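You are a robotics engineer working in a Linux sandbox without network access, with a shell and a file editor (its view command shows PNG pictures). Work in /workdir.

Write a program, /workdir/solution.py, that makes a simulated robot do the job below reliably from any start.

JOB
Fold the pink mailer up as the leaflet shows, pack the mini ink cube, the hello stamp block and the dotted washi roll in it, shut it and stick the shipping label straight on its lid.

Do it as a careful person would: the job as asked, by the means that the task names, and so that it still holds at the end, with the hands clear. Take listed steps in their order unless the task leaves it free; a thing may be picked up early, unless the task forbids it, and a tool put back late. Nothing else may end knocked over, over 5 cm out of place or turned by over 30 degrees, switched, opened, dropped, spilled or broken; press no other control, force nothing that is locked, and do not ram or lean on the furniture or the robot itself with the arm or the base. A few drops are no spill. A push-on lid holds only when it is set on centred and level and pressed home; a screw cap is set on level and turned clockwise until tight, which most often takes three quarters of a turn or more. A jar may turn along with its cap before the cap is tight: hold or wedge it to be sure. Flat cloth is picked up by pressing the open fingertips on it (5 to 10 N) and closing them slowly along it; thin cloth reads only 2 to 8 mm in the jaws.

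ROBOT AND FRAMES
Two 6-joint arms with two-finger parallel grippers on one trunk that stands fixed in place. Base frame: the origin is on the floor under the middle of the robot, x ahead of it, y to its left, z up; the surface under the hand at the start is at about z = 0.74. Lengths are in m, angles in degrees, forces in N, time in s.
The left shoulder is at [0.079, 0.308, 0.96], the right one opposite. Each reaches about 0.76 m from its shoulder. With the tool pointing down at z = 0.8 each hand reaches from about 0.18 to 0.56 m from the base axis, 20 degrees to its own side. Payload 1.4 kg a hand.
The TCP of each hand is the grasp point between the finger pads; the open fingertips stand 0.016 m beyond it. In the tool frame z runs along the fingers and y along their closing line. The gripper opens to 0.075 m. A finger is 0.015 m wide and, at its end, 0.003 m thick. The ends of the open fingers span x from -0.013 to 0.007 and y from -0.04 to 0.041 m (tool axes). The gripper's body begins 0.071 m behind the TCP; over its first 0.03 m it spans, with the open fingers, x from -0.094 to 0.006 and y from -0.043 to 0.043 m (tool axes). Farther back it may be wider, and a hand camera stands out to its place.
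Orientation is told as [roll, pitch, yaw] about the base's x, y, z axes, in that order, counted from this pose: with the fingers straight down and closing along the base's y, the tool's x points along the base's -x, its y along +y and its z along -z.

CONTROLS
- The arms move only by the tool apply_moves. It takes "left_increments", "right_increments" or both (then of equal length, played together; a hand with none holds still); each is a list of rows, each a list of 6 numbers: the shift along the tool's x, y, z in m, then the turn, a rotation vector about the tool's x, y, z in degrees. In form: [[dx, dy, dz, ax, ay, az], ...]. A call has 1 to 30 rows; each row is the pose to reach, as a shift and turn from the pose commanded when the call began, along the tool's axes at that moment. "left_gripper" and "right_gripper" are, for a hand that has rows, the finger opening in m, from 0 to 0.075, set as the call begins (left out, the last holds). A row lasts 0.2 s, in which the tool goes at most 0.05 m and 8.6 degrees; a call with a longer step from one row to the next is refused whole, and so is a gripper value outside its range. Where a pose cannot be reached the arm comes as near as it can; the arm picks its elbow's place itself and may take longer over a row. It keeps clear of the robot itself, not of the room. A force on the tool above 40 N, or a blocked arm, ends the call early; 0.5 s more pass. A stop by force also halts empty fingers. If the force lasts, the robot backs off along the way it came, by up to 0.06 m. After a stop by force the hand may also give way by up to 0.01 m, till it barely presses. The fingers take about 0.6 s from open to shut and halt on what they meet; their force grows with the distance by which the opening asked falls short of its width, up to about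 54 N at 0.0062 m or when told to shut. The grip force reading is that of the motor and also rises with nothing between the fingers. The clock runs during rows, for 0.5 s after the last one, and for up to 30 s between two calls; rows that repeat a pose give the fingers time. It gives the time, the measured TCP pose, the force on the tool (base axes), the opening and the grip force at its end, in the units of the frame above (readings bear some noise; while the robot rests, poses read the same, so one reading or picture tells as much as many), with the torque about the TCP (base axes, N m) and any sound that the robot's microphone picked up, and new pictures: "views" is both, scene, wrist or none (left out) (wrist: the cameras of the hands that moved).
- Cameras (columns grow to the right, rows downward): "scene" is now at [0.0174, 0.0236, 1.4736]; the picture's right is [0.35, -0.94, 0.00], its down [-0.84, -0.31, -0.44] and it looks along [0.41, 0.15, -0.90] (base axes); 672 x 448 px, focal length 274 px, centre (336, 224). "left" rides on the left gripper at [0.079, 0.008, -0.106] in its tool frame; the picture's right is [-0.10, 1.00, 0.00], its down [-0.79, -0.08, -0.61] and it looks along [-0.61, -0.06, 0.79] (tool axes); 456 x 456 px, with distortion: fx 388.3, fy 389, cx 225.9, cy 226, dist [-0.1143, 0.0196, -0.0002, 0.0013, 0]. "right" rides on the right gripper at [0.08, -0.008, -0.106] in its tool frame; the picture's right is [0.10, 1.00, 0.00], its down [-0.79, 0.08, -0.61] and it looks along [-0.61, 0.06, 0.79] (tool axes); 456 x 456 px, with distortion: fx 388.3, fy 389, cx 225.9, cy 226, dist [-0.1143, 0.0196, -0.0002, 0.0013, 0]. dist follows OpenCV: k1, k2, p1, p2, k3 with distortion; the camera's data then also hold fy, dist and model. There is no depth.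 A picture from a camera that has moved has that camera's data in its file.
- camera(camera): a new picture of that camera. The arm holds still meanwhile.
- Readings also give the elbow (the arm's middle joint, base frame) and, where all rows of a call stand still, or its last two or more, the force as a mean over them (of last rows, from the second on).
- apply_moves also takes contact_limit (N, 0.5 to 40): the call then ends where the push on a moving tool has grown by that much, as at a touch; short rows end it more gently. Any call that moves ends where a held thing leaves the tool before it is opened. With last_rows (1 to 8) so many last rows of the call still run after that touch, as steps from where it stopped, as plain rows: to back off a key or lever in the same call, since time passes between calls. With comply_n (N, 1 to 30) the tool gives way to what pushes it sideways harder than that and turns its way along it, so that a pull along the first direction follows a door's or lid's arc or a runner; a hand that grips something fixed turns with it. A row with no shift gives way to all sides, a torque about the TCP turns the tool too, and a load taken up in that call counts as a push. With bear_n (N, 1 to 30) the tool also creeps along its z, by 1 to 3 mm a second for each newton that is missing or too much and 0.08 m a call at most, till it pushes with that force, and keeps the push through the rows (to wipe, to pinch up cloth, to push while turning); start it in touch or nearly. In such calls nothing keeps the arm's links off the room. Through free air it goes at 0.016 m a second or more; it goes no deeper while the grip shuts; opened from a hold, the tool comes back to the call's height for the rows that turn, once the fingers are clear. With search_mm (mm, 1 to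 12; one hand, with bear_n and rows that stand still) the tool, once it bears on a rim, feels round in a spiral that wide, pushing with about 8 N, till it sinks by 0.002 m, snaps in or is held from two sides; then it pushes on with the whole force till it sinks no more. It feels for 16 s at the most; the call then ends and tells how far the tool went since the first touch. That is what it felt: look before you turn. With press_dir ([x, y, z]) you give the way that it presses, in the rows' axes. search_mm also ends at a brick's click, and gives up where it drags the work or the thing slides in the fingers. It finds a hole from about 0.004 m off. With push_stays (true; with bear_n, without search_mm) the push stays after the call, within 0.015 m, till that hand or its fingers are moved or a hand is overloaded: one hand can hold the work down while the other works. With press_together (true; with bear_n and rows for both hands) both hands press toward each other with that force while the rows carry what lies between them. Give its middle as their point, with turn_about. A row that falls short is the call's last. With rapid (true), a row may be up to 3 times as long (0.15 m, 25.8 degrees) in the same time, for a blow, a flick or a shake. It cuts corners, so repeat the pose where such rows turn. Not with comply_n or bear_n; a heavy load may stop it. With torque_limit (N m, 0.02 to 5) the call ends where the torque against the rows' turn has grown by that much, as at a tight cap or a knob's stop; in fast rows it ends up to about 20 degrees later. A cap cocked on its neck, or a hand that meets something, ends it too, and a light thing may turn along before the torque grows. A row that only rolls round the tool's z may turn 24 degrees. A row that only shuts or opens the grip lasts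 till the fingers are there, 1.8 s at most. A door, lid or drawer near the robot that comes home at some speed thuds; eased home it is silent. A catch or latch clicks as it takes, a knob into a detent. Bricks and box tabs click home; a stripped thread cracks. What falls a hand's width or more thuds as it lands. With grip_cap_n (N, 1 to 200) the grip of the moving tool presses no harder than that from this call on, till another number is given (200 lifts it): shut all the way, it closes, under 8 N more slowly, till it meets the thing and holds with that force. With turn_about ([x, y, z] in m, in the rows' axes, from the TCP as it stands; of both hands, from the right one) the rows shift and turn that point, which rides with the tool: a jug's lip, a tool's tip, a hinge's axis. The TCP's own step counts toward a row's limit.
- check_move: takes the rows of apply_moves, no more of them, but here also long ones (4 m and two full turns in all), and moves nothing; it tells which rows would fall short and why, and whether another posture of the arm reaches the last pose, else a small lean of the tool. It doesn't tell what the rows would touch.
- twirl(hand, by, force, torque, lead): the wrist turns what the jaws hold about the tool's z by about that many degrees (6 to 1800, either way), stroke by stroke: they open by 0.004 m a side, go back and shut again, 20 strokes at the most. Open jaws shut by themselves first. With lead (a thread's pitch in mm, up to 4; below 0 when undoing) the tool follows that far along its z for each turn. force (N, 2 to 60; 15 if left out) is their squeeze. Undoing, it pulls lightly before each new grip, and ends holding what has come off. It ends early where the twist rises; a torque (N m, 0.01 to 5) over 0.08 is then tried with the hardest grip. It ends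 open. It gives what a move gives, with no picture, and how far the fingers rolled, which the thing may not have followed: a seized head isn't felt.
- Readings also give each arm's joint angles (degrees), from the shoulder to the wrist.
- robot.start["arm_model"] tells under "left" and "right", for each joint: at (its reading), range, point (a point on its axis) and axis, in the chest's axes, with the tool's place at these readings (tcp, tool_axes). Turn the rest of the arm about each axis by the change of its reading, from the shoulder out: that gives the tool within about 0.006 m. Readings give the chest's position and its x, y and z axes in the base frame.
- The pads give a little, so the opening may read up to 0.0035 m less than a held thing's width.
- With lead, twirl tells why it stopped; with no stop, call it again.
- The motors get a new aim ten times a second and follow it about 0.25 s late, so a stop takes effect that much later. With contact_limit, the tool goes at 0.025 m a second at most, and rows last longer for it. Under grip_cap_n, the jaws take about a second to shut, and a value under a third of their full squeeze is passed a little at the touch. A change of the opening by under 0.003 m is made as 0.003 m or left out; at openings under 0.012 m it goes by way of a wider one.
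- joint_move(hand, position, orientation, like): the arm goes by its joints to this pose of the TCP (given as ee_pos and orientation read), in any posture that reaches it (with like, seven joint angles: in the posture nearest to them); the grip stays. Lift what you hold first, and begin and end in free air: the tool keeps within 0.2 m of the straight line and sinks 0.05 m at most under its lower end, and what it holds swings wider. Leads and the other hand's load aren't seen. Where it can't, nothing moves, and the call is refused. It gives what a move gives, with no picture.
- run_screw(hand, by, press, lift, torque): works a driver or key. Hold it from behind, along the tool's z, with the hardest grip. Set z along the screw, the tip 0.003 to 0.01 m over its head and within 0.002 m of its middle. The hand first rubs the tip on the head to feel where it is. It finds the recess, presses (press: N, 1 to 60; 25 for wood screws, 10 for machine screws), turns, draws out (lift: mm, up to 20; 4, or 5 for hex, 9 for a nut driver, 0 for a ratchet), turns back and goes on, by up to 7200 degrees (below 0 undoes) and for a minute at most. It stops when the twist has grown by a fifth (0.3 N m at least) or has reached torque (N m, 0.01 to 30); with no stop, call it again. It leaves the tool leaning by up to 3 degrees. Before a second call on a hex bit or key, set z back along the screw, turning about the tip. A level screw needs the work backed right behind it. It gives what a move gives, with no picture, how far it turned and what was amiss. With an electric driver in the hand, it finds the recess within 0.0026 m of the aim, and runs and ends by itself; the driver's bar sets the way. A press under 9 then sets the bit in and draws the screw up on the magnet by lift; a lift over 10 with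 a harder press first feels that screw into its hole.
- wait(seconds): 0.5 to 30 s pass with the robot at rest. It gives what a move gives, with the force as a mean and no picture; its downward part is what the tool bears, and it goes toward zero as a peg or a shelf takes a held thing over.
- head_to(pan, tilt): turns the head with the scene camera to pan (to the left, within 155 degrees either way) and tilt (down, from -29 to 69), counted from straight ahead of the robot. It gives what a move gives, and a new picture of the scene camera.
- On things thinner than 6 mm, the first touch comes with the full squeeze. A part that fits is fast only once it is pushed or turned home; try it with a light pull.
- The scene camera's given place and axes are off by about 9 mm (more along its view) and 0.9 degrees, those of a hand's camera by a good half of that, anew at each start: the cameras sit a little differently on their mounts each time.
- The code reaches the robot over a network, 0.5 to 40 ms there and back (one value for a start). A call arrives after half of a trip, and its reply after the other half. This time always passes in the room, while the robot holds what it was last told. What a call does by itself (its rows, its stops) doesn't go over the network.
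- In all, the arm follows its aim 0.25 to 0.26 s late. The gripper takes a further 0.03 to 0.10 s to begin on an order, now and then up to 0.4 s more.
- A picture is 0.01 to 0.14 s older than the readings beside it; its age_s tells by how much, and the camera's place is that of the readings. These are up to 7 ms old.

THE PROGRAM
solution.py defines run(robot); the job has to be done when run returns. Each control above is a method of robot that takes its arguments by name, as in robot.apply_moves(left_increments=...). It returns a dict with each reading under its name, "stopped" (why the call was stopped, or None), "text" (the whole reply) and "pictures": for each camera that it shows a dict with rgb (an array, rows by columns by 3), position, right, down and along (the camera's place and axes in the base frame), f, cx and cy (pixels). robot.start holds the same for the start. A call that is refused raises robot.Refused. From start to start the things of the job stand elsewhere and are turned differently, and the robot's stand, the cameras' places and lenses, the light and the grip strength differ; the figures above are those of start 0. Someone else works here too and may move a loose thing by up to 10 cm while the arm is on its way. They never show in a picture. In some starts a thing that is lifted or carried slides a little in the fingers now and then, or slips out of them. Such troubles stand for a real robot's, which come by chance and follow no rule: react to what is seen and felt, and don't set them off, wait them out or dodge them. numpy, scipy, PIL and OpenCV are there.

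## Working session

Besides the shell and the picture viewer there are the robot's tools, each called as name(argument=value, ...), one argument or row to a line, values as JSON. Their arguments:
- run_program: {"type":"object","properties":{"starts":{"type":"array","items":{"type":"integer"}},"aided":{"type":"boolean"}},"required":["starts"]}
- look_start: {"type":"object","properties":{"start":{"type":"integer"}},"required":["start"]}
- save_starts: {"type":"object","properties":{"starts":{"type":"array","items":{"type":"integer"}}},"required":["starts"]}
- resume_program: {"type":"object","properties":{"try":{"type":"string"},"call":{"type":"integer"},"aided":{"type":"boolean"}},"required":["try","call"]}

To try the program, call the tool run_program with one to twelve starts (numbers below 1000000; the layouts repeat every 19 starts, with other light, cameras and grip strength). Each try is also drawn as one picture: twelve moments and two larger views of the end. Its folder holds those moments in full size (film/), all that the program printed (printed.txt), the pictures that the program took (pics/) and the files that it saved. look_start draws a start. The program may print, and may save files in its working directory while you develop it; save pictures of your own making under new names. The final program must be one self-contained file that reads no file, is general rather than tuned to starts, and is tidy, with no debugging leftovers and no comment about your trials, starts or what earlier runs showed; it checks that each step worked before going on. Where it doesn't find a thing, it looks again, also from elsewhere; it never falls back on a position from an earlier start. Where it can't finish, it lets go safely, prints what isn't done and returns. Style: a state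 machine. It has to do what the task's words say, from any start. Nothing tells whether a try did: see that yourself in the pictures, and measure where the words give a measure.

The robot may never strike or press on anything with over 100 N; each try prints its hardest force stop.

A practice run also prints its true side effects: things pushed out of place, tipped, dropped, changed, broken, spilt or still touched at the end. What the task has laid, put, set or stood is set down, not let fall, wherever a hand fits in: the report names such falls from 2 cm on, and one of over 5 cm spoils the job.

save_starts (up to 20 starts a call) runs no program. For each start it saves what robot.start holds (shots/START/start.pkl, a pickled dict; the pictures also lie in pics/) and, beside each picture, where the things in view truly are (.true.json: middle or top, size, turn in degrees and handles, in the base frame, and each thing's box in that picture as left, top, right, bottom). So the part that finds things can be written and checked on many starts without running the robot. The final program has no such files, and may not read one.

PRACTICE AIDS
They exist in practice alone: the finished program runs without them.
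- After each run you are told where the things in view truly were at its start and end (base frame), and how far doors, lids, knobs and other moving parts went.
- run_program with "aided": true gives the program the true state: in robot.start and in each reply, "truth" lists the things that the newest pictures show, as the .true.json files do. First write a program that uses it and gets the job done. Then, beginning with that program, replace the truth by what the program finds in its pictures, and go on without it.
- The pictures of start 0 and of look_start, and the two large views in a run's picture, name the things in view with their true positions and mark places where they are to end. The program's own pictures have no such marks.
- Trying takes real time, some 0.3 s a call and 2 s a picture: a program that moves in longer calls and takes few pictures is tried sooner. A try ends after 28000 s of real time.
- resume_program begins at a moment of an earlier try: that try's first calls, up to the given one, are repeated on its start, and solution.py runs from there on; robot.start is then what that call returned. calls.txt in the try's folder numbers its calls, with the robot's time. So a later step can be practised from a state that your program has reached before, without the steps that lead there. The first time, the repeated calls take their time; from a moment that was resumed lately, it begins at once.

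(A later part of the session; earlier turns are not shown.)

View /workdir/tmp/m.png

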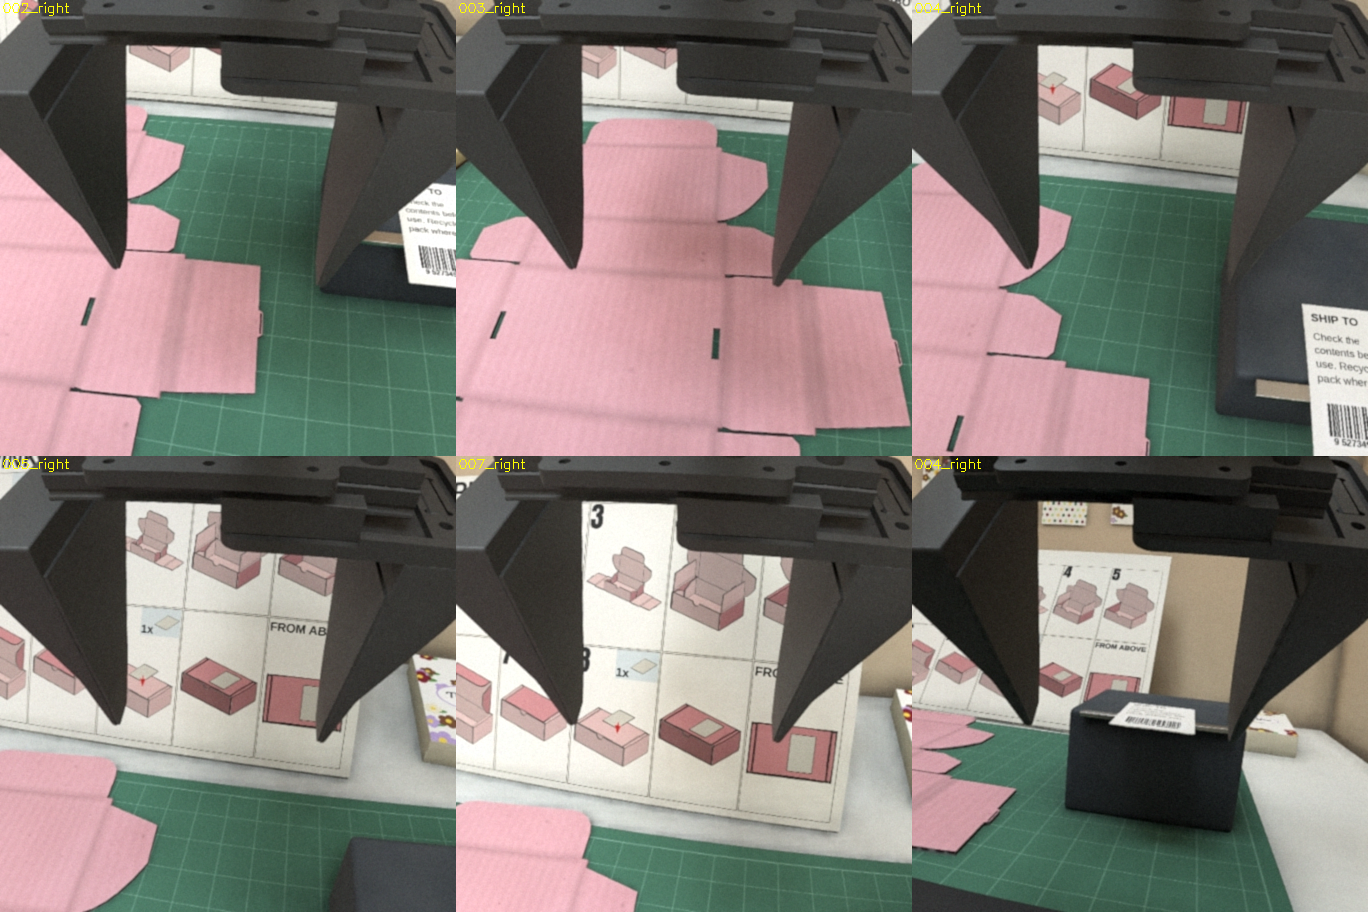

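```bash
cd /workdir && cat >> dev/harness.py <<'E'
def sync(j,*names):
    j.body.view('scene')
    for n,a in truth_now()[1].items(): j.tracker.expect(n,a,1)
    m=truth_now()[0].get('pink mailer')
    if m: j.tracker.put_box(m['centre'][0]*1000,m['centre'][1]*1000,m['yaw']+90,.5,.5)
    return j.look(*names)
def ang(n): return truth_now()[1].get(n,np.nan)
E
cat > dev/e2.py <<'E'
def run(robot):
    j=restore(robot); b=j.body; tr=j.tracker; B=tr.box
    b.swing({'right':B@stance((0,-40,40),-150,15,-90),'left':B@stance((-72,140,40),180)},grips={'left':0,'right':60})
    b.move('right',B@stance((10,-40,20),-180,10,0),B@stance((10,-40,3),-180,10,0),speed=40); b.move('right',B@stance((10,-40,1),-180,10,0),push=(0,0,-14))
    j.look('left','scene')
    def trial(name,x,h,r,gap,lean,press,F=6):
        off=frame((0,-gap/2 if gap else 1.8,0))
        P=lambda y,z,l=lean:B@stance((x,y,z),180,l,90)@off
        b.move('left',shifted(b.goal('left'),20*EZ),P(h+r+8,max(30,b.goal('left')[2,3])),gap=gap); b.view('scene')
        for k in range(4):
            b.move('left',P(h+r+8,20),P(h+r+5,1),speed=50); b.move('left',P(h+r+1,-.5),speed=20,push=(0,-.5,-1))
            if press>1: b.move('left',P(h+r+1,-.5),push=(0,0,-press)); st(j,'pressed',['left'])
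            b.move('left',P(h+r,-.5),push=(0,-F,-press)); 
            if k==0: st(j,name+' pushed',['left'])
            A=(10,20,30,35)
            b.move('left',*[P(h+r*cos(a),r*sin(a)-.5) for a in A],speed=60,push=[(0,-F*cos(a),-F*sin(a)*.5) for a in A]); top=ang(name)
            b.move('left',P(h+r*cos(35),r*sin(35)),P(h+r+8,r*sin(35))); log(name,k,top,ang(name))
            if ang(name)>10: break
        return P
    P=trial('left front ear',-72,80,47,0,0,1)
    for a in(60,90,110,130,150):
        b.move('left',P(135,25),P(135,3)); now=ang('left front ear'); arc=[P(82+36*cos(t),36*sin(t)-2,20) for t in range(30,a+1,10)]
        b.move('left',P(122,4,20),*arc,speed=50); st(j,f'a{a}',['left']); 
        b.move('left',*arc[::-1],P(135,15)); st(j,'off',[])
        if a==90: b.note(j.robot.wait(seconds=10)); st(j,'10s',[])
    b.note(j.robot.wait(seconds=20)); st(j,'20s',[]); checkpoint(j,'ear'); sync(j,'left','scene')
    trial('left inner',25,140,54,0,0,1,4); st(j,'',[])
    trial('left back ear',70,80,47,0,5,12); st(j,'',[])
    trial('left wing',165,72,44,50,5,1); st(j,'',[]); sync(j,'left','scene')
E
dev/build.py dev/e2.py runs/007_start1/c0036.pkl
```

```text
(no output)
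```

resume_program(
  try="007_start1",
  call=36,
  aided=true,
)

```text
start 1: the program crashed; ended at 184 s after 68 calls; force stops 0; side effects: km box is still touched; picture: runs/011_start1/film.png
truly, at the start (base frame, m): pink mailer middle [0.352, 0.001, 0.75], turned -89.0 degrees; mini ink cube middle [0.571, 0.204, 0.758], turned 100.0 degrees; pink mailer inside top [0.356, 0.001, 0.752], turned -89.0 degrees; hello stamp block middle [0.514, 0.273, 0.758], turned 81.0 degrees; dotted washi roll middle [0.395, 0.386, 0.757], turned 137.0 degrees; shipping label middle [0.446, -0.313, 0.824], turned -89.0 degrees; pink mailer right front ear middle [0.277, -0.102, 0.75], turned to -0.0 degrees (shut 90.0, open 0.0); pink mailer front wall middle [0.274, 0.0, 0.75], turned to 0.0 degrees (shut 90.0, open 0.0); pink mailer right outer wall middle [0.353, -0.109, 0.75], turned to 0.0 degrees (shut 90.0, open 0.0); pink mailer right wall top middle [0.354, -0.139, 0.75], turned to -0.0 degrees (shut 90.0, open 0.0); pink mailer right inner wall middle [0.354, -0.168, 0.75], turned to -0.0 degrees (shut 90.0, open 0.0); pink mailer right back ear middle [0.43, -0.1, 0.75], turned to 0.0 degrees (shut 90.0, open 0.0); pink mailer left front ear middle [0.274, 0.102, 0.75], turned to -0.0 degrees (shut 90.0, open 0.0); pink mailer back wall middle [0.43, 0.002, 0.75], turned to -0.0 degrees (shut 90.0, open 0.0); green project mat middle [0.427, 0.002, 0.744], turned -89.0 degrees; pink mailer left inner wall middle [0.35, 0.17, 0.75], turned to -0.0 degrees (shut 90.0, open 0.0)
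truly, at the end (base frame, m): pink mailer middle [0.352, 0.0, 0.75], turned -89.0 degrees; pink mailer inside top [0.356, 0.0, 0.752], turned -89.0 degrees; hello stamp block middle [0.514, 0.273, 0.758], turned 81.0 degrees; dotted washi roll middle [0.395, 0.386, 0.757], turned 137.0 degrees; pink mailer left back ear middle [0.427, 0.103, 0.757], turned to 16.1 degrees (shut 90.0, open 0.0); pink mailer right outer wall middle [0.353, -0.11, 0.751], turned to 0.0 degrees (shut 90.0, open 0.0); green project mat middle [0.427, 0.002, 0.744], turned -89.0 degrees; pink mailer back wall middle [0.43, 0.001, 0.75], turned to 0.0 degrees (shut 90.0, open 0.0); pink mailer left wall top middle [0.35, 0.14, 0.751], turned to -0.1 degrees (shut 90.0, open 0.0); pink mailer left outer wall middle [0.35, 0.11, 0.751], turned to 0.0 degrees (shut 90.0, open 0.0); pink mailer left inner wall middle [0.349, 0.169, 0.751], turned to 0.1 degrees (shut 90.0, open 0.0); pink mailer right back ear middle [0.43, -0.101, 0.75], turned to 0.0 degrees (shut 90.0, open 0.0); pink mailer front wall middle [0.274, -0.001, 0.75], turned to 0.0 degrees (shut 90.0, open 0.0); pink mailer right wall top middle [0.354, -0.14, 0.751], turned to -0.0 degrees (shut 90.0, open 0.0); pink mailer left lid wing middle [0.506, 0.093, 0.75], turned to -0.0 degrees (shut 90.0, open 0.0); pink mailer right front ear middle [0.277, -0.103, 0.751], turned to 0.0 degrees (shut 90.0, open 0.0)
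truly, parts that move: pink mailer right front ear turns from 90 (shut) to 0 (open) degrees: -0 at the start, -0 to -0 on the way, 0 at the end; pink mailer front wall turns from 90 (shut) to 0 (open) degrees: 0 at the start, 0 to 0 on the way, 0 at the end; pink mailer right outer wall turns from 90 (shut) to 0 (open) degrees: 0 at the start, 0 to 0 on the way, 0 at the end; pink mailer right wall top turns from 90 (shut) to 0 (open) degrees: -0 at the start, -0 to -0 on the way, -0 at the end; pink mailer right inner wall turns from 90 (shut) to 0 (open) degrees: -0 at the start, -0 to -0 on the way, -0 at the end; pink mailer right back ear turns from 90 (shut) to 0 (open) degrees: 0 at the start, 0 to 0 on the way, 0 at the end; pink mailer left front ear turns from 90 (shut) to 0 (open) degrees: -0 at the start, -0 to 152.1 on the way, 77.9 at the end; pink mailer back wall turns from 90 (shut) to 0 (open) degrees: -0 at the start, -0 to -0 on the way, 0 at the end
Traceback (most recent call last):
  File "solution.py", line 946, in run
    trial('left wing',165,72,44,50,5,1); st(j,'',[]); sync(j,'left','scene')
    ~~~~~^^^^^^^^^^^^^^^^^^^^^^^^^^^^^^
  File "solution.py", line 926, in trial
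    b.move('left',shifted(b.goal('left'),20*EZ),P(h+r+8,max(30,b.goal('left')[2,3])),gap=gap); b.view('scene')
    ~~~~~~^^^^^^^^^^^^^^^^^^^^^^^^^^^^^^^^^^^^^^^^^^^^^^^^^^^^^^^^^^^^^^^^^^^^^^^^^^^^^^^^^^^
  File "solution.py", line 753, in move
    self.follow({hand: poses}, speed, {hand: push}, None if gap is None else {hand: gap}, **options)
    ~~~~~~~~~~~^^^^^^^^^^^^^^^^^^^^^^^^^^^^^^^^^^^^^^^^^^^^^^^^^^^^^^^^^^^^^^^^^^^^^^^^^^^^^^^^^^^^^
  File "solution.py", line 748, in follow
    raise Trouble(f"the {hand} hand cannot reach {poses[leg + 1][:3, 3].round()}")
<run_path>.Trouble: the left hand cannot reach [516. 101.  32.]
```

```bash
cd /workdir && cat $(dev/last)/log.txt | sed 's/T\[0.352, 0.001, 0.75\] 1.0 t0//' | cut -c1-200
```

```text
[41] look ls box [352.    1.1   0.3]  agr 0.89/289 
[46] left front ear pushed l[-71.3 126.7  -0.7] e[ 0.7 -2.1 -0.2] g0.0  
left front ear 0 32.4 10.6
[50] a60 l[-72.4 117.9  24. ] e[-0.4 16.2 -4.6] g0.0  lfe:37
[51] off   lfe:16
[53] a90 l[-74.   90.5  30.8] e[-2.   6.8 -2.6] g0.0  lfe:77
[54] off   lfe:37
[55] 10s   lfe:37
[57] a110 l[-72.6  75.5  29.7] e[-0.6  4.1 -1.5] g0.0  lfe:102
[58] off   lfe:51
[60] a130 l[-71.8  63.2  23.7] e[ 0.2  2.6 -1.3] g0.0  lfe:129
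[61] off   lfe:65
[63] a150 l[-71.7  54.2  15. ] e[ 0.3  1.7 -0.4] g0.0  lfe:152
[64] off   lfe:78
[65] 20s   lfe:78
== checkpoint 65 ear t=144.9
[68] look ls box [352.    1.    0.6]  agr 0.88/274 lfe=78(78)
[73] left inner pushed l[ 24.8 194.2  -1.2] e[-1.2 -1.5 -0.7] g0.0  
left inner 0 7.1 0.1
left inner 1 8.1 0.1
left inner 2 7.0 0.1
left inner 3 7.4 0.1
[90]    
[95] pressed l[ 70.3 131.   -2.4] e[-0.4  1.5 -1.8] g0.0  
[96] left back ear pushed l[ 69.5 127.7  -2. ] e[-1.1 -0.8 -1.4] g0.0  
left back ear 0 27.5 7.9
[101] pressed l[ 70.5 133.   -2.7] e[-0.1  3.5 -2. ] g0.0 T[0.352, 0.0, 0.75] 1.0 t0 lbe:8
left back ear 1 40.2 16.1
[104]   T[0.352, 0.0, 0.75] 1.0 t0 lbe:16
```

```bash
cd /workdir && dev/build.py lib && cat > dev/plan.py <<'E'
import sys; sys.path.insert(0,'/workdir/dev')
from lib import *
from scipy.optimize import nnls
def dist(A,B):
    c=A.mean(0); M=np.vstack([np.c_[(A-c).T,-(B-c).T],np.r_[np.ones(len(A)),np.zeros(len(B))]*3e3,np.r_[np.zeros(len(A)),np.ones(len(B))]*3e3])
    return nnls(M,np.array([0,0,0,3e3,3e3]),maxiter=500)[1]
def mindist(As,Bs,cap=60):
    best=(cap,-1,-1)
    ca=[(a.min(0),a.max(0)) for a in As]; cb=[(b.min(0),b.max(0)) for b in Bs]
    for i,a in enumerate(As):
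        for k,b in enumerate(Bs):
            if norm(np.maximum(0,np.maximum(ca[i][0]-cb[k][1],cb[k][0]-ca[i][1])))<best[0]:
                d=dist(a,b)
                if d<best[0]-1e-3 or (d<.01): best=(d+.011*(d<.01),i,k)
    return best
def slabs(box,angles):
    return {n:place(P,np.array([(x,y,z) for x,y in PANELS[n].outline for z in(0,CARD)])) for n,P in folded(box,angles).items()}
def A(**k):
    full={abbr(n):n for n in CREASES}; out={}
    for n,v in k.items():
        for m in ([n] if n in full else ['l'+n,'r'+n]): out[full[m]]=v
    return out
def boxat(x,y,yaw): return frame((x,y,0),turn(yaw*EZ))
def lumps_of(box,poses,gaps={}):
    L={};R={}
    for h,p in poses.items():
        q,room=solve_arm(h,box@p); L[h]=arm_lumps(h,Chain(h,q),gaps.get(h,0)); R[h]=(q,room)
    return L,R
def check(tag,box,poses,angles={},gaps={},near=4):
    L,R=lumps_of(box,poses,gaps); S=slabs(box,angles); s=tag
    for h in L:
        s+=f' | {h[0]} room {R[h][1]:.0f}'+(f' q{R[h][0].round()}' if R[h][1]<5 else '')
        z=min(l[:,2].min() for l in L[h][2:]); d=mindist(L[h][:-2],[block(*BASE_PLATE)])[0]
        s+=(f' low {z:.0f}' if z<8 else '')+(f' plate {d:.0f}' if d<20 else '')
        for n,p in S.items():
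            d,i,_=mindist(L[h],[p],near)
            if i>=0: s+=f' {abbr(n)}:{d:.0f}#{i}'
    if len(L)==2:
        d,i,k=mindist(*L.values()); s+=f' | hh {d:.0f}'+(f'#{i},{k}' if i>=0 else '')
    print(s)
def draw(box,poses,angles={},gaps={},views=((90,-90),(0,180),(0,90)),size=300,span=500,tag=''):
    L,R=lumps_of(box,poses,gaps); items=[(p,(190,170,240)) for p in slabs(box,angles).values()]+[(block(*BASE_PLATE),(90,90,90))]
    for h in L: items+=[(l,(200,120,40) if h=='left' else (40,150,40)) for l in L[h][:-2]]
    ims=[]; Bi=inverse(box)
    for el,az in views:
        if el==90: az=180
        eye=vec(cos(el)*cos(az),cos(el)*sin(az),sin(el)); right=vec(-sin(az),cos(az),0); up=cross(eye,right)
        im=np.full((size,size,3),255,np.uint8)
        for p,c in sorted(items,key=lambda t:place(Bi,t[0]).mean(0)@eye):
            q=place(Bi,p)-(20,0,120*(el<90)); px=(np.c_[q@right,-q@up]*size/span+size/2).astype(np.int32); H=cv2.convexHull(px)
            o=im.copy(); cv2.fillConvexPoly(o,H,c); im=cv2.addWeighted(o,.35,im,.65,0); cv2.polylines(im,[H],True,tuple(int(v*.6) for v in c),1)
        cv2.putText(im,tag,(2,12),0,.45,(0,0,0),1); ims.append(im)
    return np.vstack(ims)
def show(ims): cv2.imwrite('/workdir/tmp/m.png',np.hstack(ims))
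E
cat > tmp/t.py <<'E'
import sys; sys.path.insert(0,'/workdir/dev')
from plan import *
B=boxat(352,0,0); ims=[]
H=stance((25,-65,2),-180,45,-90)
for a in(0,45,90,135,175):
    r=53 if a<60 else 40
    P={'right':H,'left':stance((-51.5-r*cos(a)-2*sin(a)-2*(a<60),35,r*sin(a)+1),90,0,90)}
    check(f'f{a}',B,P,A(front=a)); ims.append(draw(B,P,A(front=a),tag=str(a),size=260))
show(ims)
E
python3 tmp/t.py
```

```text
f0 | r room 45 floor:0#1 | l room 54 front:0#0 | hh 60
f45 | r room 45 floor:0#1 | l room 46 front:1#0 | hh 60
f90 | r room 45 floor:0#1 | l room 42 front:0#0 | hh 49#7,7
f135 | r room 45 floor:0#1 | l room 42 front:0#0 | hh 34#7,7
f175 | r room 45 floor:0#1 | l room 45 floor:3#0 front:0#1 | hh 29#7,6
```

View /workdir/tmp/m.png

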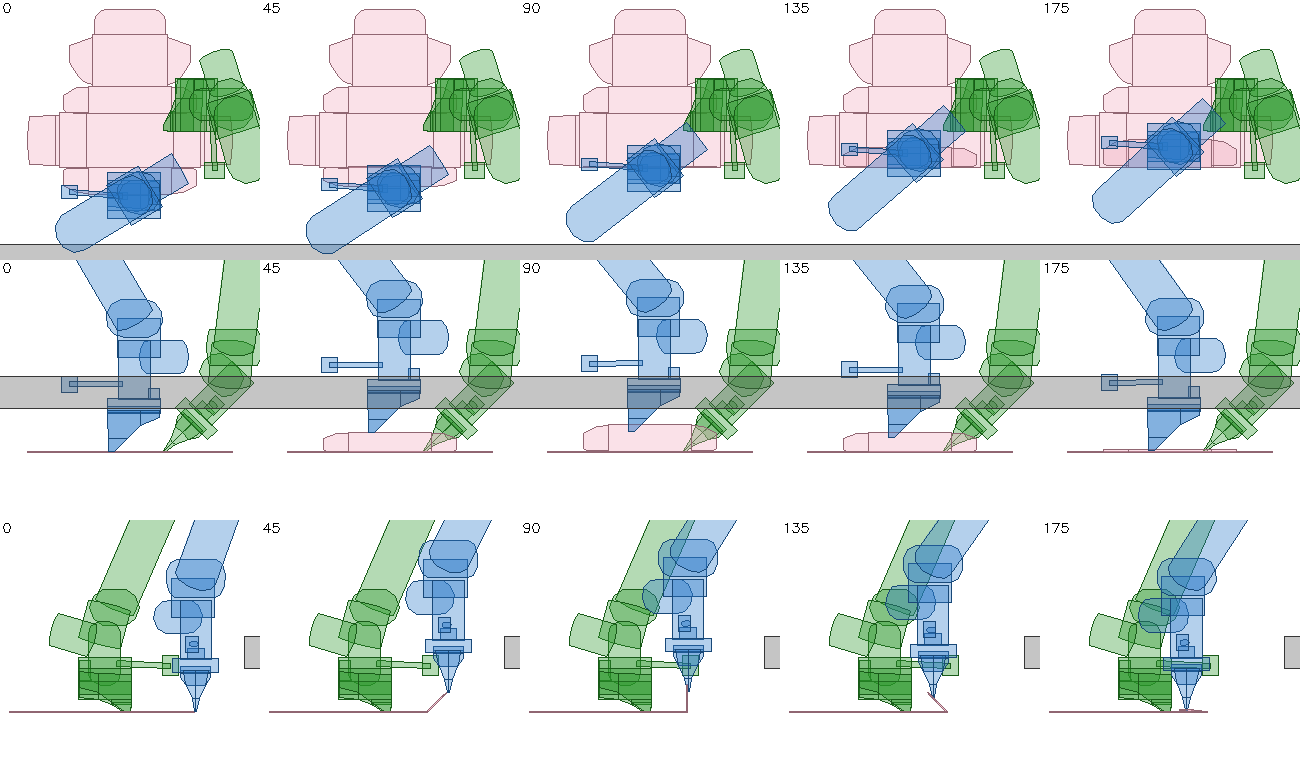

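```bash
cd /workdir && python3 - <<'E'
s=open('dev/harness.py').read()
s=s.replace('''(f"T{m['centre']} {m['yaw']+90} t{m['tilt']}" if m else '')''','tb(m)')
s+='''def tb(m): return '' if not m else 'T%.0f,%.0f,%.0f'%(m['centre'][0]*1e3,m['centre'][1]*1e3,wrap(m['yaw']+90))+(' z%.0f t%s'%(m['centre'][2]*1e3-750,m['tilt']) if m['tilt'] or m['centre'][2]>.7505 else '')
def run(robot):
    try: main(robot)
    except Exception as e: log(traceback.format_exc()[-600:])
'''
open('dev/harness.py','w').write(s)
E
cat > dev/e2.py <<'E'
def main(robot):
    j=restore(robot); b=j.body; tr=j.tracker; B=tr.box
    H=lambda z:B@stance((25,-65,z),-180,45,-90)
    def P(a,r,dz=0): return B@stance((-51.5-r*cos(a)-1.8,35,r*sin(a)+dz),90)
    b.swing({'right':H(30),'left':P(0,62,30)},grips={'left':0,'right':0})
    b.move('right',H(4),speed=40); b.move('right',H(2),push=(0,0,-12)); j.look('left','scene')
    b.move('left',P(0,58,1),speed=50); b.move('left',P(0,54,-.5),speed=20,push=(.5,0,-1)); b.move('left',P(0,53,-.5),push=(6,0,-1)); st(j,'pushed')
    A=(10,20,30,40,50,60,70); F=(6,6,5,4,3,2,1)
    b.move('left',*[P(a,53,-.5) for a in A],speed=60,push=[(f*cos(a),0,-f*sin(a)*.5) for a,f in zip(A,F)]); st(j,'70',['left'])
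    b.move('left',P(80,50),P(90,40)); st(j,'90',['left']); b.move('left',P(80,50),P(30,70)); st(j,'off',[])
    b.move('left',P(20,60),P(60,40),P(90,40)); st(j,'90',['left']); b.note(j.robot.wait(seconds=20)); st(j,'90',['left']); log(b.reply['left_wrist_force']); b.move('left',P(80,50),P(30,70)); st(j,'off',[]); log(b.reply['left_wrist_force'])
    b.move('left',P(20,60),P(60,40),*[P(a,40) for a in range(90,181,10)]); st(j,'180',['left']); b.move('left',P(180,40,3),push=(0,0,-5)); st(j,'5N',['left']); b.move('left',P(180,40,3),push=(0,0,-10)); st(j,'10N',['left']); sync(j,'left','scene','right')
    b.move('left',*[P(a,40) for a in range(170,59,-10)]); st(j,'off',[]); sync(j,'left','scene','right'); checkpoint(j,'front')
    b.move('left',P(70,70),P(110,70),P(115,45))
    for a in(75,60,40,20):
        b.move('left',P(90,45),P(a,45)); st(j,f'back{a}',['left']);b.move('left',P(90,45),P(110,45)); st(j,'off',[])
E
dev/build.py dev/e2.py runs/007_start1/c0036.pkl
```

```text
(no output)
```

resume_program(
  try="007_start1",
  call=36,
  aided=true,
)

```text
start 1: the program ran to its end; ended at 66 s after 3 calls; force stops 0; side effects: none; picture: runs/012_start1/film.png
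truly, at the start (base frame, m): pink mailer middle [0.352, 0.001, 0.75], turned -89.0 degrees; mini ink cube middle [0.571, 0.204, 0.758], turned 100.0 degrees; pink mailer inside top [0.356, 0.001, 0.752], turned -89.0 degrees; hello stamp block middle [0.514, 0.273, 0.758], turned 81.0 degrees; dotted washi roll middle [0.395, 0.386, 0.757], turned 137.0 degrees; shipping label middle [0.446, -0.313, 0.824], turned -89.0 degrees; pink mailer right front ear middle [0.277, -0.102, 0.75], turned to -0.0 degrees (shut 90.0, open 0.0); pink mailer front wall middle [0.274, 0.0, 0.75], turned to 0.0 degrees (shut 90.0, open 0.0); pink mailer right outer wall middle [0.353, -0.109, 0.75], turned to 0.0 degrees (shut 90.0, open 0.0); pink mailer right wall top middle [0.354, -0.139, 0.75], turned to -0.0 degrees (shut 90.0, open 0.0); pink mailer right inner wall middle [0.354, -0.168, 0.75], turned to -0.0 degrees (shut 90.0, open 0.0); pink mailer right back ear middle [0.43, -0.1, 0.75], turned to 0.0 degrees (shut 90.0, open 0.0); pink mailer left front ear middle [0.274, 0.102, 0.75], turned to -0.0 degrees (shut 90.0, open 0.0); pink mailer back wall middle [0.43, 0.002, 0.75], turned to -0.0 degrees (shut 90.0, open 0.0); green project mat middle [0.427, 0.002, 0.744], turned -89.0 degrees; pink mailer left inner wall middle [0.35, 0.17, 0.75], turned to -0.0 degrees (shut 90.0, open 0.0)
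truly, at the end (base frame, m): pink mailer middle [0.352, 0.001, 0.75], turned -89.0 degrees; mini ink cube middle [0.571, 0.204, 0.758], turned 100.0 degrees; pink mailer inside top [0.356, 0.001, 0.752], turned -89.0 degrees; hello stamp block middle [0.514, 0.273, 0.758], turned 81.0 degrees; dotted washi roll middle [0.395, 0.386, 0.757], turned 137.0 degrees; shipping label middle [0.446, -0.313, 0.824], turned -89.0 degrees; pink mailer right outer wall middle [0.353, -0.109, 0.75], turned to 0.0 degrees (shut 90.0, open 0.0); pink mailer right back ear middle [0.43, -0.1, 0.75], turned to 0.0 degrees (shut 90.0, open 0.0); pink mailer right wall top middle [0.354, -0.139, 0.75], turned to -0.0 degrees (shut 90.0, open 0.0); pink mailer front wall middle [0.274, 0.0, 0.75], turned to 0.0 degrees (shut 90.0, open 0.0); pink mailer left front ear middle [0.274, 0.102, 0.75], turned to -0.0 degrees (shut 90.0, open 0.0); green project mat middle [0.427, 0.002, 0.744], turned -89.0 degrees; pink mailer right inner wall middle [0.354, -0.168, 0.75], turned to -0.0 degrees (shut 90.0, open 0.0); pink mailer back wall middle [0.43, 0.002, 0.75], turned to -0.0 degrees (shut 90.0, open 0.0); pink mailer right front ear middle [0.277, -0.102, 0.75], turned to -0.0 degrees (shut 90.0, open 0.0); pink mailer right lid wing middle [0.508, -0.088, 0.75], turned to 0.0 degrees (shut 90.0, open 0.0)
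truly, parts that move: pink mailer right front ear turns from 90 (shut) to 0 (open) degrees: -0 at the start, -0 to -0 on the way, -0 at the end; pink mailer front wall turns from 90 (shut) to 0 (open) degrees: 0 at the start, 0 to 0 on the way, 0 at the end; pink mailer right outer wall turns from 90 (shut) to 0 (open) degrees: 0 at the start, 0 to 0 on the way, 0 at the end; pink mailer right wall top turns from 90 (shut) to 0 (open) degrees: -0 at the start, -0 to -0 on the way, -0 at the end; pink mailer right inner wall turns from 90 (shut) to 0 (open) degrees: -0 at the start, -0 to -0 on the way, -0 at the end; pink mailer right back ear turns from 90 (shut) to 0 (open) degrees: 0 at the start, 0 to 0 on the way, 0 at the end; pink mailer left front ear turns from 90 (shut) to 0 (open) degrees: -0 at the start, -0 to -0 on the way, -0 at the end; pink mailer back wall turns from 90 (shut) to 0 (open) degrees: -0 at the start, -0 to -0 on the way, -0 at the end
```

```bash
cd /workdir && cat $(dev/last)/log.txt | cut -c1-200
```

```text
ions)
    ~~~~~~~~~~~^^^^^^^^^^^^^^^^^^^^^^^^^^^^^^^^^^^^^^^^^^^^^^^^^^^^^^^^^^^^^^^^^^^^^^^^^^^^^^^^^^^^^
  File "solution.py", line 750, in follow
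    self.play(joint_paths, pushes, grips, **options)
    ~~~~~~~~~^^^^^^^^^^^^^^^^^^^^^^^^^^^^^^^^^^^^^^^
  File "solution.py", line 734, in play
    self.send(commands, grips, **options)
    ~~~~~~~~~^^^^^^^^^^^^^^^^^^^^^^^^^^^^
  File "solution.py", line 719, in send
    raise Trouble(f"a move was cut short ({problem}: {self.reply.get(problem, '')})")
<run_path>.Trouble: a move was cut short (row 1 steps farther than a row can; nothing moved: )
```

```bash
cd /workdir && python3 - <<'E'
s=open('src/50_motion.py').read()
s=s.replace('''        to_tcp = frame(-TIP_BEYOND_TCP * EZ)
        for first''','''        to_tcp = frame(-TIP_BEYOND_TCP * EZ)
        commands = in_steps({hand: [self.arms[hand].command] + poses for hand, poses in commands.items()}, 46, 8)
        for first''')
s=s.replace('''        joint_paths = {hand: [] for hand in paths}
        for leg in range(legs):
            spans = np.array([apart(poses[leg], poses[leg + 1]) for poses in stops.values()])
            count = max(1, int(np.ceil((spans / (speed * ROW_TIME, min(6.0, speed / 8))).max() - 0.05)))
            for hand, poses in stops.items():
                for k in range(count):
                    q, room = self.joints_for(hand, blend(poses[leg], poses[leg + 1], (k + 1) / count))
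                    if room < 1:
                        raise Trouble(f"the {hand} hand cannot reach {poses[leg + 1][:3, 3].round()}")
                    joint_paths[hand].append(q)
''','''        joint_paths = {hand: [] for hand in paths}
        for hand, poses in in_steps(stops, speed * ROW_TIME, min(6.0, speed / 8)).items():
            for pose in poses:
                q, room = self.joints_for(hand, pose)
                if room < 1:
                    raise Trouble(f"the {hand} hand cannot reach {pose[:3, 3].round()}")
                joint_paths[hand].append(q)
''')
s=s.replace('''class Arm:''','''def in_steps(paths, shift, twist):
    """Splits the legs of equally long paths alike, so that no step is longer than given."""
    steps = {hand: [] for hand in paths}
    for leg in range(len(next(iter(paths.values()))) - 1):
        spans = np.array([apart(poses[leg], poses[leg + 1]) for poses in paths.values()])
        count = max(1, int(np.ceil((spans / (shift, twist)).max() - 0.05)))
        for hand, poses in paths.items():
            steps[hand] += [blend(poses[leg], poses[leg + 1], (k + 1) / count) for k in range(count)]
    return steps


class Arm:''')
open('src/50_motion.py','w').write(s)
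E
dev/build.py dev/e2.py runs/007_start1/c0036.pkl
```

```text
(no output)
```

resume_program(
  try="007_start1",
  call=36,
  aided=true,
)

```text
start 1: the program ran to its end; ended at 124 s after 35 calls; force stops 0; side effects: km box is still touched; picture: runs/013_start1/film.png
truly, at the start (base frame, m): pink mailer middle [0.352, 0.001, 0.75], turned -89.0 degrees; mini ink cube middle [0.571, 0.204, 0.758], turned 100.0 degrees; pink mailer inside top [0.356, 0.001, 0.752], turned -89.0 degrees; hello stamp block middle [0.514, 0.273, 0.758], turned 81.0 degrees; dotted washi roll middle [0.395, 0.386, 0.757], turned 137.0 degrees; shipping label middle [0.446, -0.313, 0.824], turned -89.0 degrees; pink mailer right front ear middle [0.277, -0.102, 0.75], turned to -0.0 degrees (shut 90.0, open 0.0); pink mailer front wall middle [0.274, 0.0, 0.75], turned to 0.0 degrees (shut 90.0, open 0.0); pink mailer right outer wall middle [0.353, -0.109, 0.75], turned to 0.0 degrees (shut 90.0, open 0.0); pink mailer right wall top middle [0.354, -0.139, 0.75], turned to -0.0 degrees (shut 90.0, open 0.0); pink mailer right inner wall middle [0.354, -0.168, 0.75], turned to -0.0 degrees (shut 90.0, open 0.0); pink mailer right back ear middle [0.43, -0.1, 0.75], turned to 0.0 degrees (shut 90.0, open 0.0); pink mailer left front ear middle [0.274, 0.102, 0.75], turned to -0.0 degrees (shut 90.0, open 0.0); pink mailer back wall middle [0.43, 0.002, 0.75], turned to -0.0 degrees (shut 90.0, open 0.0); green project mat middle [0.427, 0.002, 0.744], turned -89.0 degrees; pink mailer left inner wall middle [0.35, 0.17, 0.75], turned to -0.0 degrees (shut 90.0, open 0.0)
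truly, at the end (base frame, m): pink mailer middle [0.356, 0.003, 0.75], turned -92.0 degrees; mini ink cube middle [0.571, 0.204, 0.758], turned 100.0 degrees; pink mailer inside top [0.36, 0.003, 0.752], turned -92.0 degrees; hello stamp block middle [0.514, 0.273, 0.758], turned 81.0 degrees; shipping label middle [0.446, -0.313, 0.824], turned -89.0 degrees; pink mailer right outer wall middle [0.352, -0.107, 0.751], turned to 0.0 degrees (shut 90.0, open 0.0); pink mailer right back ear middle [0.429, -0.102, 0.751], turned to 0.0 degrees (shut 90.0, open 0.0); pink mailer right wall top middle [0.351, -0.137, 0.751], turned to -0.0 degrees (shut 90.0, open 0.0); pink mailer front wall middle [0.279, 0.005, 0.751], turned to 0.6 degrees (shut 90.0, open 0.0); green project mat middle [0.427, 0.002, 0.744], turned -89.0 degrees; pink mailer right inner wall middle [0.351, -0.166, 0.751], turned to -0.0 degrees (shut 90.0, open 0.0); pink mailer back wall middle [0.434, 0.0, 0.75], turned to 0.0 degrees (shut 90.0, open 0.0); pink mailer left front ear middle [0.283, 0.108, 0.751], turned to 0.0 degrees (shut 90.0, open 0.0); pink mailer right front ear middle [0.276, -0.097, 0.751], turned to 0.0 degrees (shut 90.0, open 0.0); pink mailer left outer wall middle [0.36, 0.113, 0.75], turned to 0.0 degrees (shut 90.0, open 0.0); pink mailer left wall top middle [0.361, 0.143, 0.75], turned to -0.0 degrees (shut 90.0, open 0.0)
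truly, parts that move: pink mailer right front ear turns from 90 (shut) to 0 (open) degrees: -0 at the start, -0 to -0 on the way, 0 at the end; pink mailer front wall turns from 90 (shut) to 0 (open) degrees: 0 at the start, 0 to 0.6 on the way, 0.6 at the end; pink mailer right outer wall turns from 90 (shut) to 0 (open) degrees: 0 at the start, 0 to 0 on the way, 0 at the end; pink mailer right wall top turns from 90 (shut) to 0 (open) degrees: -0 at the start, -0 to -0 on the way, -0 at the end; pink mailer right inner wall turns from 90 (shut) to 0 (open) degrees: -0 at the start, -0 to -0 on the way, -0 at the end; pink mailer right back ear turns from 90 (shut) to 0 (open) degrees: 0 at the start, 0 to 0 on the way, 0 at the end; pink mailer left front ear turns from 90 (shut) to 0 (open) degrees: -0 at the start, -0 to -0 on the way, 0 at the end; pink mailer back wall turns from 90 (shut) to 0 (open) degrees: -0 at the start, -0 to -0 on the way, 0 at the end
```

```bash
cd /workdir && cat $(dev/last)/log.txt | cut -c1-200
```

```text
[41] look ls box [352.    1.1   0.3] T352,1,1 agr 0.85/186 
[44] pushed l[-100.8   38.2   -0.6] e[ 5.5  3.2 -0.1] g0.0 r[ 22.5 -66.5  -0.8] e[-2.5 -1.5 -2.8] g0.0 T355,2,-1 
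[45] 70 l[-67.8  34.7  49.3] e[ 3.6 -0.3 -0. ] g0.0 T356,3,-2 front:1
[46] 90 l[-52.1  35.9  40.4] e[1.2 0.9 0.4] g0.0 T356,3,-2 front:1
[47] off  T356,3,-2 front:1
[48] 90 l[-53.5  35.9  40.6] e[-0.1  0.9  0.6] g0.0 T356,3,-2 front:1
[49] 90 l[-53.   36.3  40.7] e[0.3 1.3 0.7] g0.0 T356,3,-2 front:1
[-0.9, 2.3, 0.2]
[50] off  T356,3,-2 front:1
[2.3, -2.1, 0.3]
[51] 180 l[-12.5  35.7   1.3] e[0.8 0.7 1.3] g0.0 T356,3,-2 front:1
[52] 5N l[-13.1  35.2   1.6] e[ 0.2  0.2 -1.4] g0.0 T356,3,-2 front:1
[53] 10N l[-13.3  34.7   1.1] e[ 0.  -0.3 -1.9] g0.0 T356,3,-2 front:1
[57] look lsr box [356.    2.8  -2.3] T356,3,-2 agr 0.70/203 front=0(1) back=-1(0) lbe=-1
[58] off  T356,3,-2 front:1
[62] look lsr box [356.1   2.9  -2.1] T356,3,-2 agr 0.90/305 front=1(1) back=-1(0) lo=-1(0) lbe=-2
== checkpoint 62 front t=108.7
[64] back75 l[-70.7  31.5  43.1] e[-0.4  1.3 -0.4] g0.0 T356,3,-2 front:1
[65] off  T356,3,-2 front:1
[66] back60 l[-82.7  31.8  38.2] e[-1.5  2.  -0.8] g0.0 T356,3,-2 front:1
[67] off  T356,3,-2 front:1
[68] back40 l[-94.5  30.6  27. ] e[-1.3  1.3 -1.9] g0.0 T356,3,-2 front:1
[69] off  T356,3,-2 front:1
[70] back20 l[-102.1   30.5   14.1] e[-1.2  1.6 -1.3] g0.0 T356,3,-2 front:1
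[71] off  T356,3,-2 front:1
```

```bash
cd /workdir && cat > tmp/t.py <<'E'
import sys; sys.path.insert(0,'/workdir/dev')
from plan import *
B=boxat(352,0,0); ims=[]
H=stance((25,-15,2),-180,45,-90)
for a in(0,45,60,90,135,175):
    r=53 if a<61 else 40
    P={'right':H,'left':stance((-51.5-r*cos(a)-2,22+np.interp(a,(70,90),(0,20)),r*sin(a)+1),90,np.interp(a,(30,110),(0,25)),90)}
    check(f'f{a}',B,P,A(front=a))
E
python3 tmp/t.py
python3 - <<'E'
s=open('dev/e2.py').read()
s=s.replace("(25,-65,z)","(25,-15,z)").replace("-1.8,35,r*sin(a)+dz),90)","-1.8,22+np.interp(a,(70,90),(0,20)),r*sin(a)+dz),90,np.interp(a,(30,110),(0,25)),90)")
s=s.replace("push=(6,0,-1)","push=(6,-1.5,-1)").replace("(f*cos(a),0,","(f*cos(a),-f/4*cos(a),")
s=s.replace("st(j,'70',['left'])","st(j,'70',['left']); assert ang('front')>30")
open('dev/e2.py','w').write(s)
E
dev/build.py dev/e2.py runs/007_start1/c0036.pkl
```

```text
f0 | r room 48 floor:0#1 | l room 52 front:0#0 | hh 22#10,7
f45 | r room 48 floor:0#1 | l room 50 front:0#0 | hh 38#10,4
f60 | r room 48 floor:0#1 | l room 53 front:0#0 | hh 49#14,12
f90 | r room 48 floor:0#1 | l room 56 front:0#0 | hh 57#7,7
f135 | r room 48 floor:0#1 | l room 56 front:0#1 | hh 48#7,4
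f175 | r room 48 floor:0#1 | l room 57 floor:0#0 front:0#1 | hh 29#7,4
```

resume_program(
  try="007_start1",
  call=36,
  aided=true,
)

```text
start 1: the program ran to its end; ended at 73 s after 9 calls; force stops 0; side effects: km box is still touched; picture: runs/014_start1/film.png
truly, at the start (base frame, m): pink mailer middle [0.352, 0.001, 0.75], turned -89.0 degrees; mini ink cube middle [0.571, 0.204, 0.758], turned 100.0 degrees; pink mailer inside top [0.356, 0.001, 0.752], turned -89.0 degrees; hello stamp block middle [0.514, 0.273, 0.758], turned 81.0 degrees; dotted washi roll middle [0.395, 0.386, 0.757], turned 137.0 degrees; shipping label middle [0.446, -0.313, 0.824], turned -89.0 degrees; pink mailer right front ear middle [0.277, -0.102, 0.75], turned to -0.0 degrees (shut 90.0, open 0.0); pink mailer front wall middle [0.274, 0.0, 0.75], turned to 0.0 degrees (shut 90.0, open 0.0); pink mailer right outer wall middle [0.353, -0.109, 0.75], turned to 0.0 degrees (shut 90.0, open 0.0); pink mailer right wall top middle [0.354, -0.139, 0.75], turned to -0.0 degrees (shut 90.0, open 0.0); pink mailer right inner wall middle [0.354, -0.168, 0.75], turned to -0.0 degrees (shut 90.0, open 0.0); pink mailer right back ear middle [0.43, -0.1, 0.75], turned to 0.0 degrees (shut 90.0, open 0.0); pink mailer left front ear middle [0.274, 0.102, 0.75], turned to -0.0 degrees (shut 90.0, open 0.0); pink mailer back wall middle [0.43, 0.002, 0.75], turned to -0.0 degrees (shut 90.0, open 0.0); green project mat middle [0.427, 0.002, 0.744], turned -89.0 degrees; pink mailer left inner wall middle [0.35, 0.17, 0.75], turned to -0.0 degrees (shut 90.0, open 0.0)
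truly, at the end (base frame, m): pink mailer middle [0.352, 0.001, 0.75], turned -89.0 degrees; mini ink cube middle [0.571, 0.204, 0.758], turned 100.0 degrees; pink mailer inside top [0.356, 0.001, 0.752], turned -89.0 degrees; hello stamp block middle [0.514, 0.273, 0.758], turned 81.0 degrees; shipping label middle [0.446, -0.313, 0.824], turned -89.0 degrees; green project mat middle [0.427, 0.002, 0.744], turned -89.0 degrees; pink mailer back wall middle [0.43, 0.002, 0.751], turned to 0.0 degrees (shut 90.0, open 0.0); pink mailer front wall middle [0.275, 0.0, 0.75], turned to -0.0 degrees (shut 90.0, open 0.0); pink mailer right outer wall middle [0.354, -0.109, 0.751], turned to 0.0 degrees (shut 90.0, open 0.0); pink mailer right back ear middle [0.43, -0.1, 0.751], turned to 0.0 degrees (shut 90.0, open 0.0); pink mailer left front ear middle [0.275, 0.103, 0.75], turned to 0.0 degrees (shut 90.0, open 0.0); pink mailer right wall top middle [0.354, -0.139, 0.751], turned to -0.0 degrees (shut 90.0, open 0.0); pink mailer right front ear middle [0.277, -0.102, 0.751], turned to 0.0 degrees (shut 90.0, open 0.0); pink mailer left outer wall middle [0.351, 0.111, 0.751], turned to 0.0 degrees (shut 90.0, open 0.0); pink mailer lid middle [0.507, 0.003, 0.751], turned to -0.0 degrees (shut 90.0, open 0.0); pink mailer left back ear middle [0.428, 0.104, 0.751], turned to 0.0 degrees (shut 90.0, open 0.0)
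truly, parts that move: pink mailer right front ear turns from 90 (shut) to 0 (open) degrees: -0 at the start, -0 to -0 on the way, 0 at the end; pink mailer front wall turns from 90 (shut) to 0 (open) degrees: 0 at the start, 0 to 0 on the way, -0 at the end; pink mailer right outer wall turns from 90 (shut) to 0 (open) degrees: 0 at the start, 0 to 0 on the way, 0 at the end; pink mailer right wall top turns from 90 (shut) to 0 (open) degrees: -0 at the start, -0 to -0 on the way, -0 at the end; pink mailer right inner wall turns from 90 (shut) to 0 (open) degrees: -0 at the start, -0 to -0 on the way, -0 at the end; pink mailer right back ear turns from 90 (shut) to 0 (open) degrees: 0 at the start, 0 to 0 on the way, 0 at the end; pink mailer left front ear turns from 90 (shut) to 0 (open) degrees: -0 at the start, -0 to -0 on the way, 0 at the end; pink mailer back wall turns from 90 (shut) to 0 (open) degrees: -0 at the start, -0 to -0 on the way, 0 at the end
```

```bash
cd /workdir && cat $(dev/last)/log.txt | cut -c1-200
```

```text
[41] look ls box [352.    1.1   0.3] T352,1,1 agr 0.93/230 
[44] pushed l[-104.2   19.9   -1.5] e[ 2.1 -2.1 -1. ] g0.0 r[ 21.7 -16.9  -1. ] e[-3.3 -1.9 -3. ] g0.0 T352,1,1 
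[45] 70 l[-69.5  21.3  48.2] e[ 1.9 -0.7 -1.1] g0.0 T352,1,1 
Traceback (most recent call last):
  File "solution.py", line 927, in run
    try: main(robot)
         ~~~~^^^^^^^
  File "solution.py", line 939, in main
    b.move('left',*[P(a,53,-.5) for a in A],speed=60,push=[(f*cos(a),-f/4*cos(a),-f*sin(a)*.5) for a,f in zip(A,F)]); st(j,'70',['left']); assert ang('front')>30
                                                                                                                                                  ^^^^^^^^^^^^^^^
AssertionError
```

```bash
cd /workdir && cp dev/e2.py dev/e_front.py && cat > dev/e2.py <<'E'
def main(robot):
    j=restore(robot); b=j.body; tr=j.tracker; B=tr.box
    H=lambda z:B@stance((25,-5,z),-180,45,-90)
    Y=[25]
    def P(a,r,dz=0): return B@stance((-51.5-r*cos(a)-1.8,Y[0],r*sin(a)+dz),90,L,180)
    L=0
    b.swing({'right':H(30),'left':P(0,62,30)},grips={'left':0,'right':0})
    b.move('right',H(4),speed=40); b.move('right',H(2),push=(0,0,-14)); j.look('left','scene')
    for L,F in((0,3),(0,6),(0,9),(10,3),(10,6),(-5,6)):
        b.move('left',P(0,62,10),P(0,58,1),speed=50); b.move('left',P(0,54,-.5),speed=20,push=(.5,0,-1)); st(j,f'L{L} F{F}',['left']); b.move('left',P(0,53,-.5),push=(F,-F/4,-1)); st(j,'pushed',['left'])
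        for a in(3,7,15):
            b.move('left',P(a,53,-.5),push=(F,-F/4,0)); st(j,f'a{a}',['left'])
            if a==3 and F==6 and L==0: j.look('left','right')
            if ang('front')<1: break
E
dev/build.py dev/e2.py runs/007_start1/c0036.pkl
```

```text
(no output)
```

resume_program(
  try="007_start1",
  call=36,
  aided=true,
)

```text
start 1: the program ran to its end; ended at 98 s after 41 calls; force stops 0; side effects: km box is still touched; km box front is still touched; picture: runs/015_start1/film.png
truly, at the start (base frame, m): pink mailer middle [0.352, 0.001, 0.75], turned -89.0 degrees; mini ink cube middle [0.571, 0.204, 0.758], turned 100.0 degrees; pink mailer inside top [0.356, 0.001, 0.752], turned -89.0 degrees; hello stamp block middle [0.514, 0.273, 0.758], turned 81.0 degrees; dotted washi roll middle [0.395, 0.386, 0.757], turned 137.0 degrees; shipping label middle [0.446, -0.313, 0.824], turned -89.0 degrees; pink mailer right front ear middle [0.277, -0.102, 0.75], turned to -0.0 degrees (shut 90.0, open 0.0); pink mailer front wall middle [0.274, 0.0, 0.75], turned to 0.0 degrees (shut 90.0, open 0.0); pink mailer right outer wall middle [0.353, -0.109, 0.75], turned to 0.0 degrees (shut 90.0, open 0.0); pink mailer right wall top middle [0.354, -0.139, 0.75], turned to -0.0 degrees (shut 90.0, open 0.0); pink mailer right inner wall middle [0.354, -0.168, 0.75], turned to -0.0 degrees (shut 90.0, open 0.0); pink mailer right back ear middle [0.43, -0.1, 0.75], turned to 0.0 degrees (shut 90.0, open 0.0); pink mailer left front ear middle [0.274, 0.102, 0.75], turned to -0.0 degrees (shut 90.0, open 0.0); pink mailer back wall middle [0.43, 0.002, 0.75], turned to -0.0 degrees (shut 90.0, open 0.0); green project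 mat middle [0.427, 0.002, 0.744], turned -89.0 degrees; pink mailer left inner wall middle [0.35, 0.17, 0.75], turned to -0.0 degrees (shut 90.0, open 0.0)
truly, at the end (base frame, m): pink mailer middle [0.352, 0.001, 0.75], turned -89.0 degrees; mini ink cube middle [0.571, 0.204, 0.758], turned 100.0 degrees; pink mailer inside top [0.356, 0.001, 0.752], turned -89.0 degrees; hello stamp block middle [0.514, 0.273, 0.758], turned 81.0 degrees; shipping label middle [0.446, -0.313, 0.824], turned -89.0 degrees; pink mailer front wall middle [0.275, 0.0, 0.755], turned to 10.2 degrees (shut 90.0, open 0.0); green project mat middle [0.427, 0.002, 0.744], turned -89.0 degrees; pink mailer back wall middle [0.431, 0.002, 0.75], turned to 0.0 degrees (shut 90.0, open 0.0); pink mailer left front ear middle [0.275, 0.102, 0.755], turned to -0.0 degrees (shut 90.0, open 0.0); pink mailer right outer wall middle [0.354, -0.109, 0.751], turned to 0.1 degrees (shut 90.0, open 0.0); pink mailer right back ear middle [0.43, -0.1, 0.751], turned to 0.0 degrees (shut 90.0, open 0.0); pink mailer right wall top middle [0.354, -0.139, 0.751], turned to -0.0 degrees (shut 90.0, open 0.0); pink mailer right front ear middle [0.278, -0.102, 0.755], turned to 0.0 degrees (shut 90.0, open 0.0); pink mailer left outer wall middle [0.351, 0.111, 0.751], turned to 0.0 degrees (shut 90.0, open 0.0); pink mailer left back ear middle [0.428, 0.104, 0.75], turned to 0.0 degrees (shut 90.0, open 0.0); pink mailer lid middle [0.507, 0.003, 0.75], turned to -0.0 degrees (shut 90.0, open 0.0)
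truly, parts that move: pink mailer right front ear turns from 90 (shut) to 0 (open) degrees: -0 at the start, -0 to -0 on the way, 0 at the end; pink mailer front wall turns from 90 (shut) to 0 (open) degrees: 0 at the start, 0 to 10.2 on the way, 10.2 at the end; pink mailer right outer wall turns from 90 (shut) to 0 (open) degrees: 0 at the start, 0 to 0.1 on the way, 0.1 at the end; pink mailer right wall top turns from 90 (shut) to 0 (open) degrees: -0 at the start, -0 to -0 on the way, -0 at the end; pink mailer right inner wall turns from 90 (shut) to 0 (open) degrees: -0 at the start, -0 to -0 on the way, -0 at the end; pink mailer right back ear turns from 90 (shut) to 0 (open) degrees: 0 at the start, 0 to 0 on the way, 0 at the end; pink mailer left front ear turns from 90 (shut) to 0 (open) degrees: -0 at the start, -0 to -0 on the way, -0 at the end; pink mailer back wall turns from 90 (shut) to 0 (open) degrees: -0 at the start, -0 to -0 on the way, 0 at the end
```

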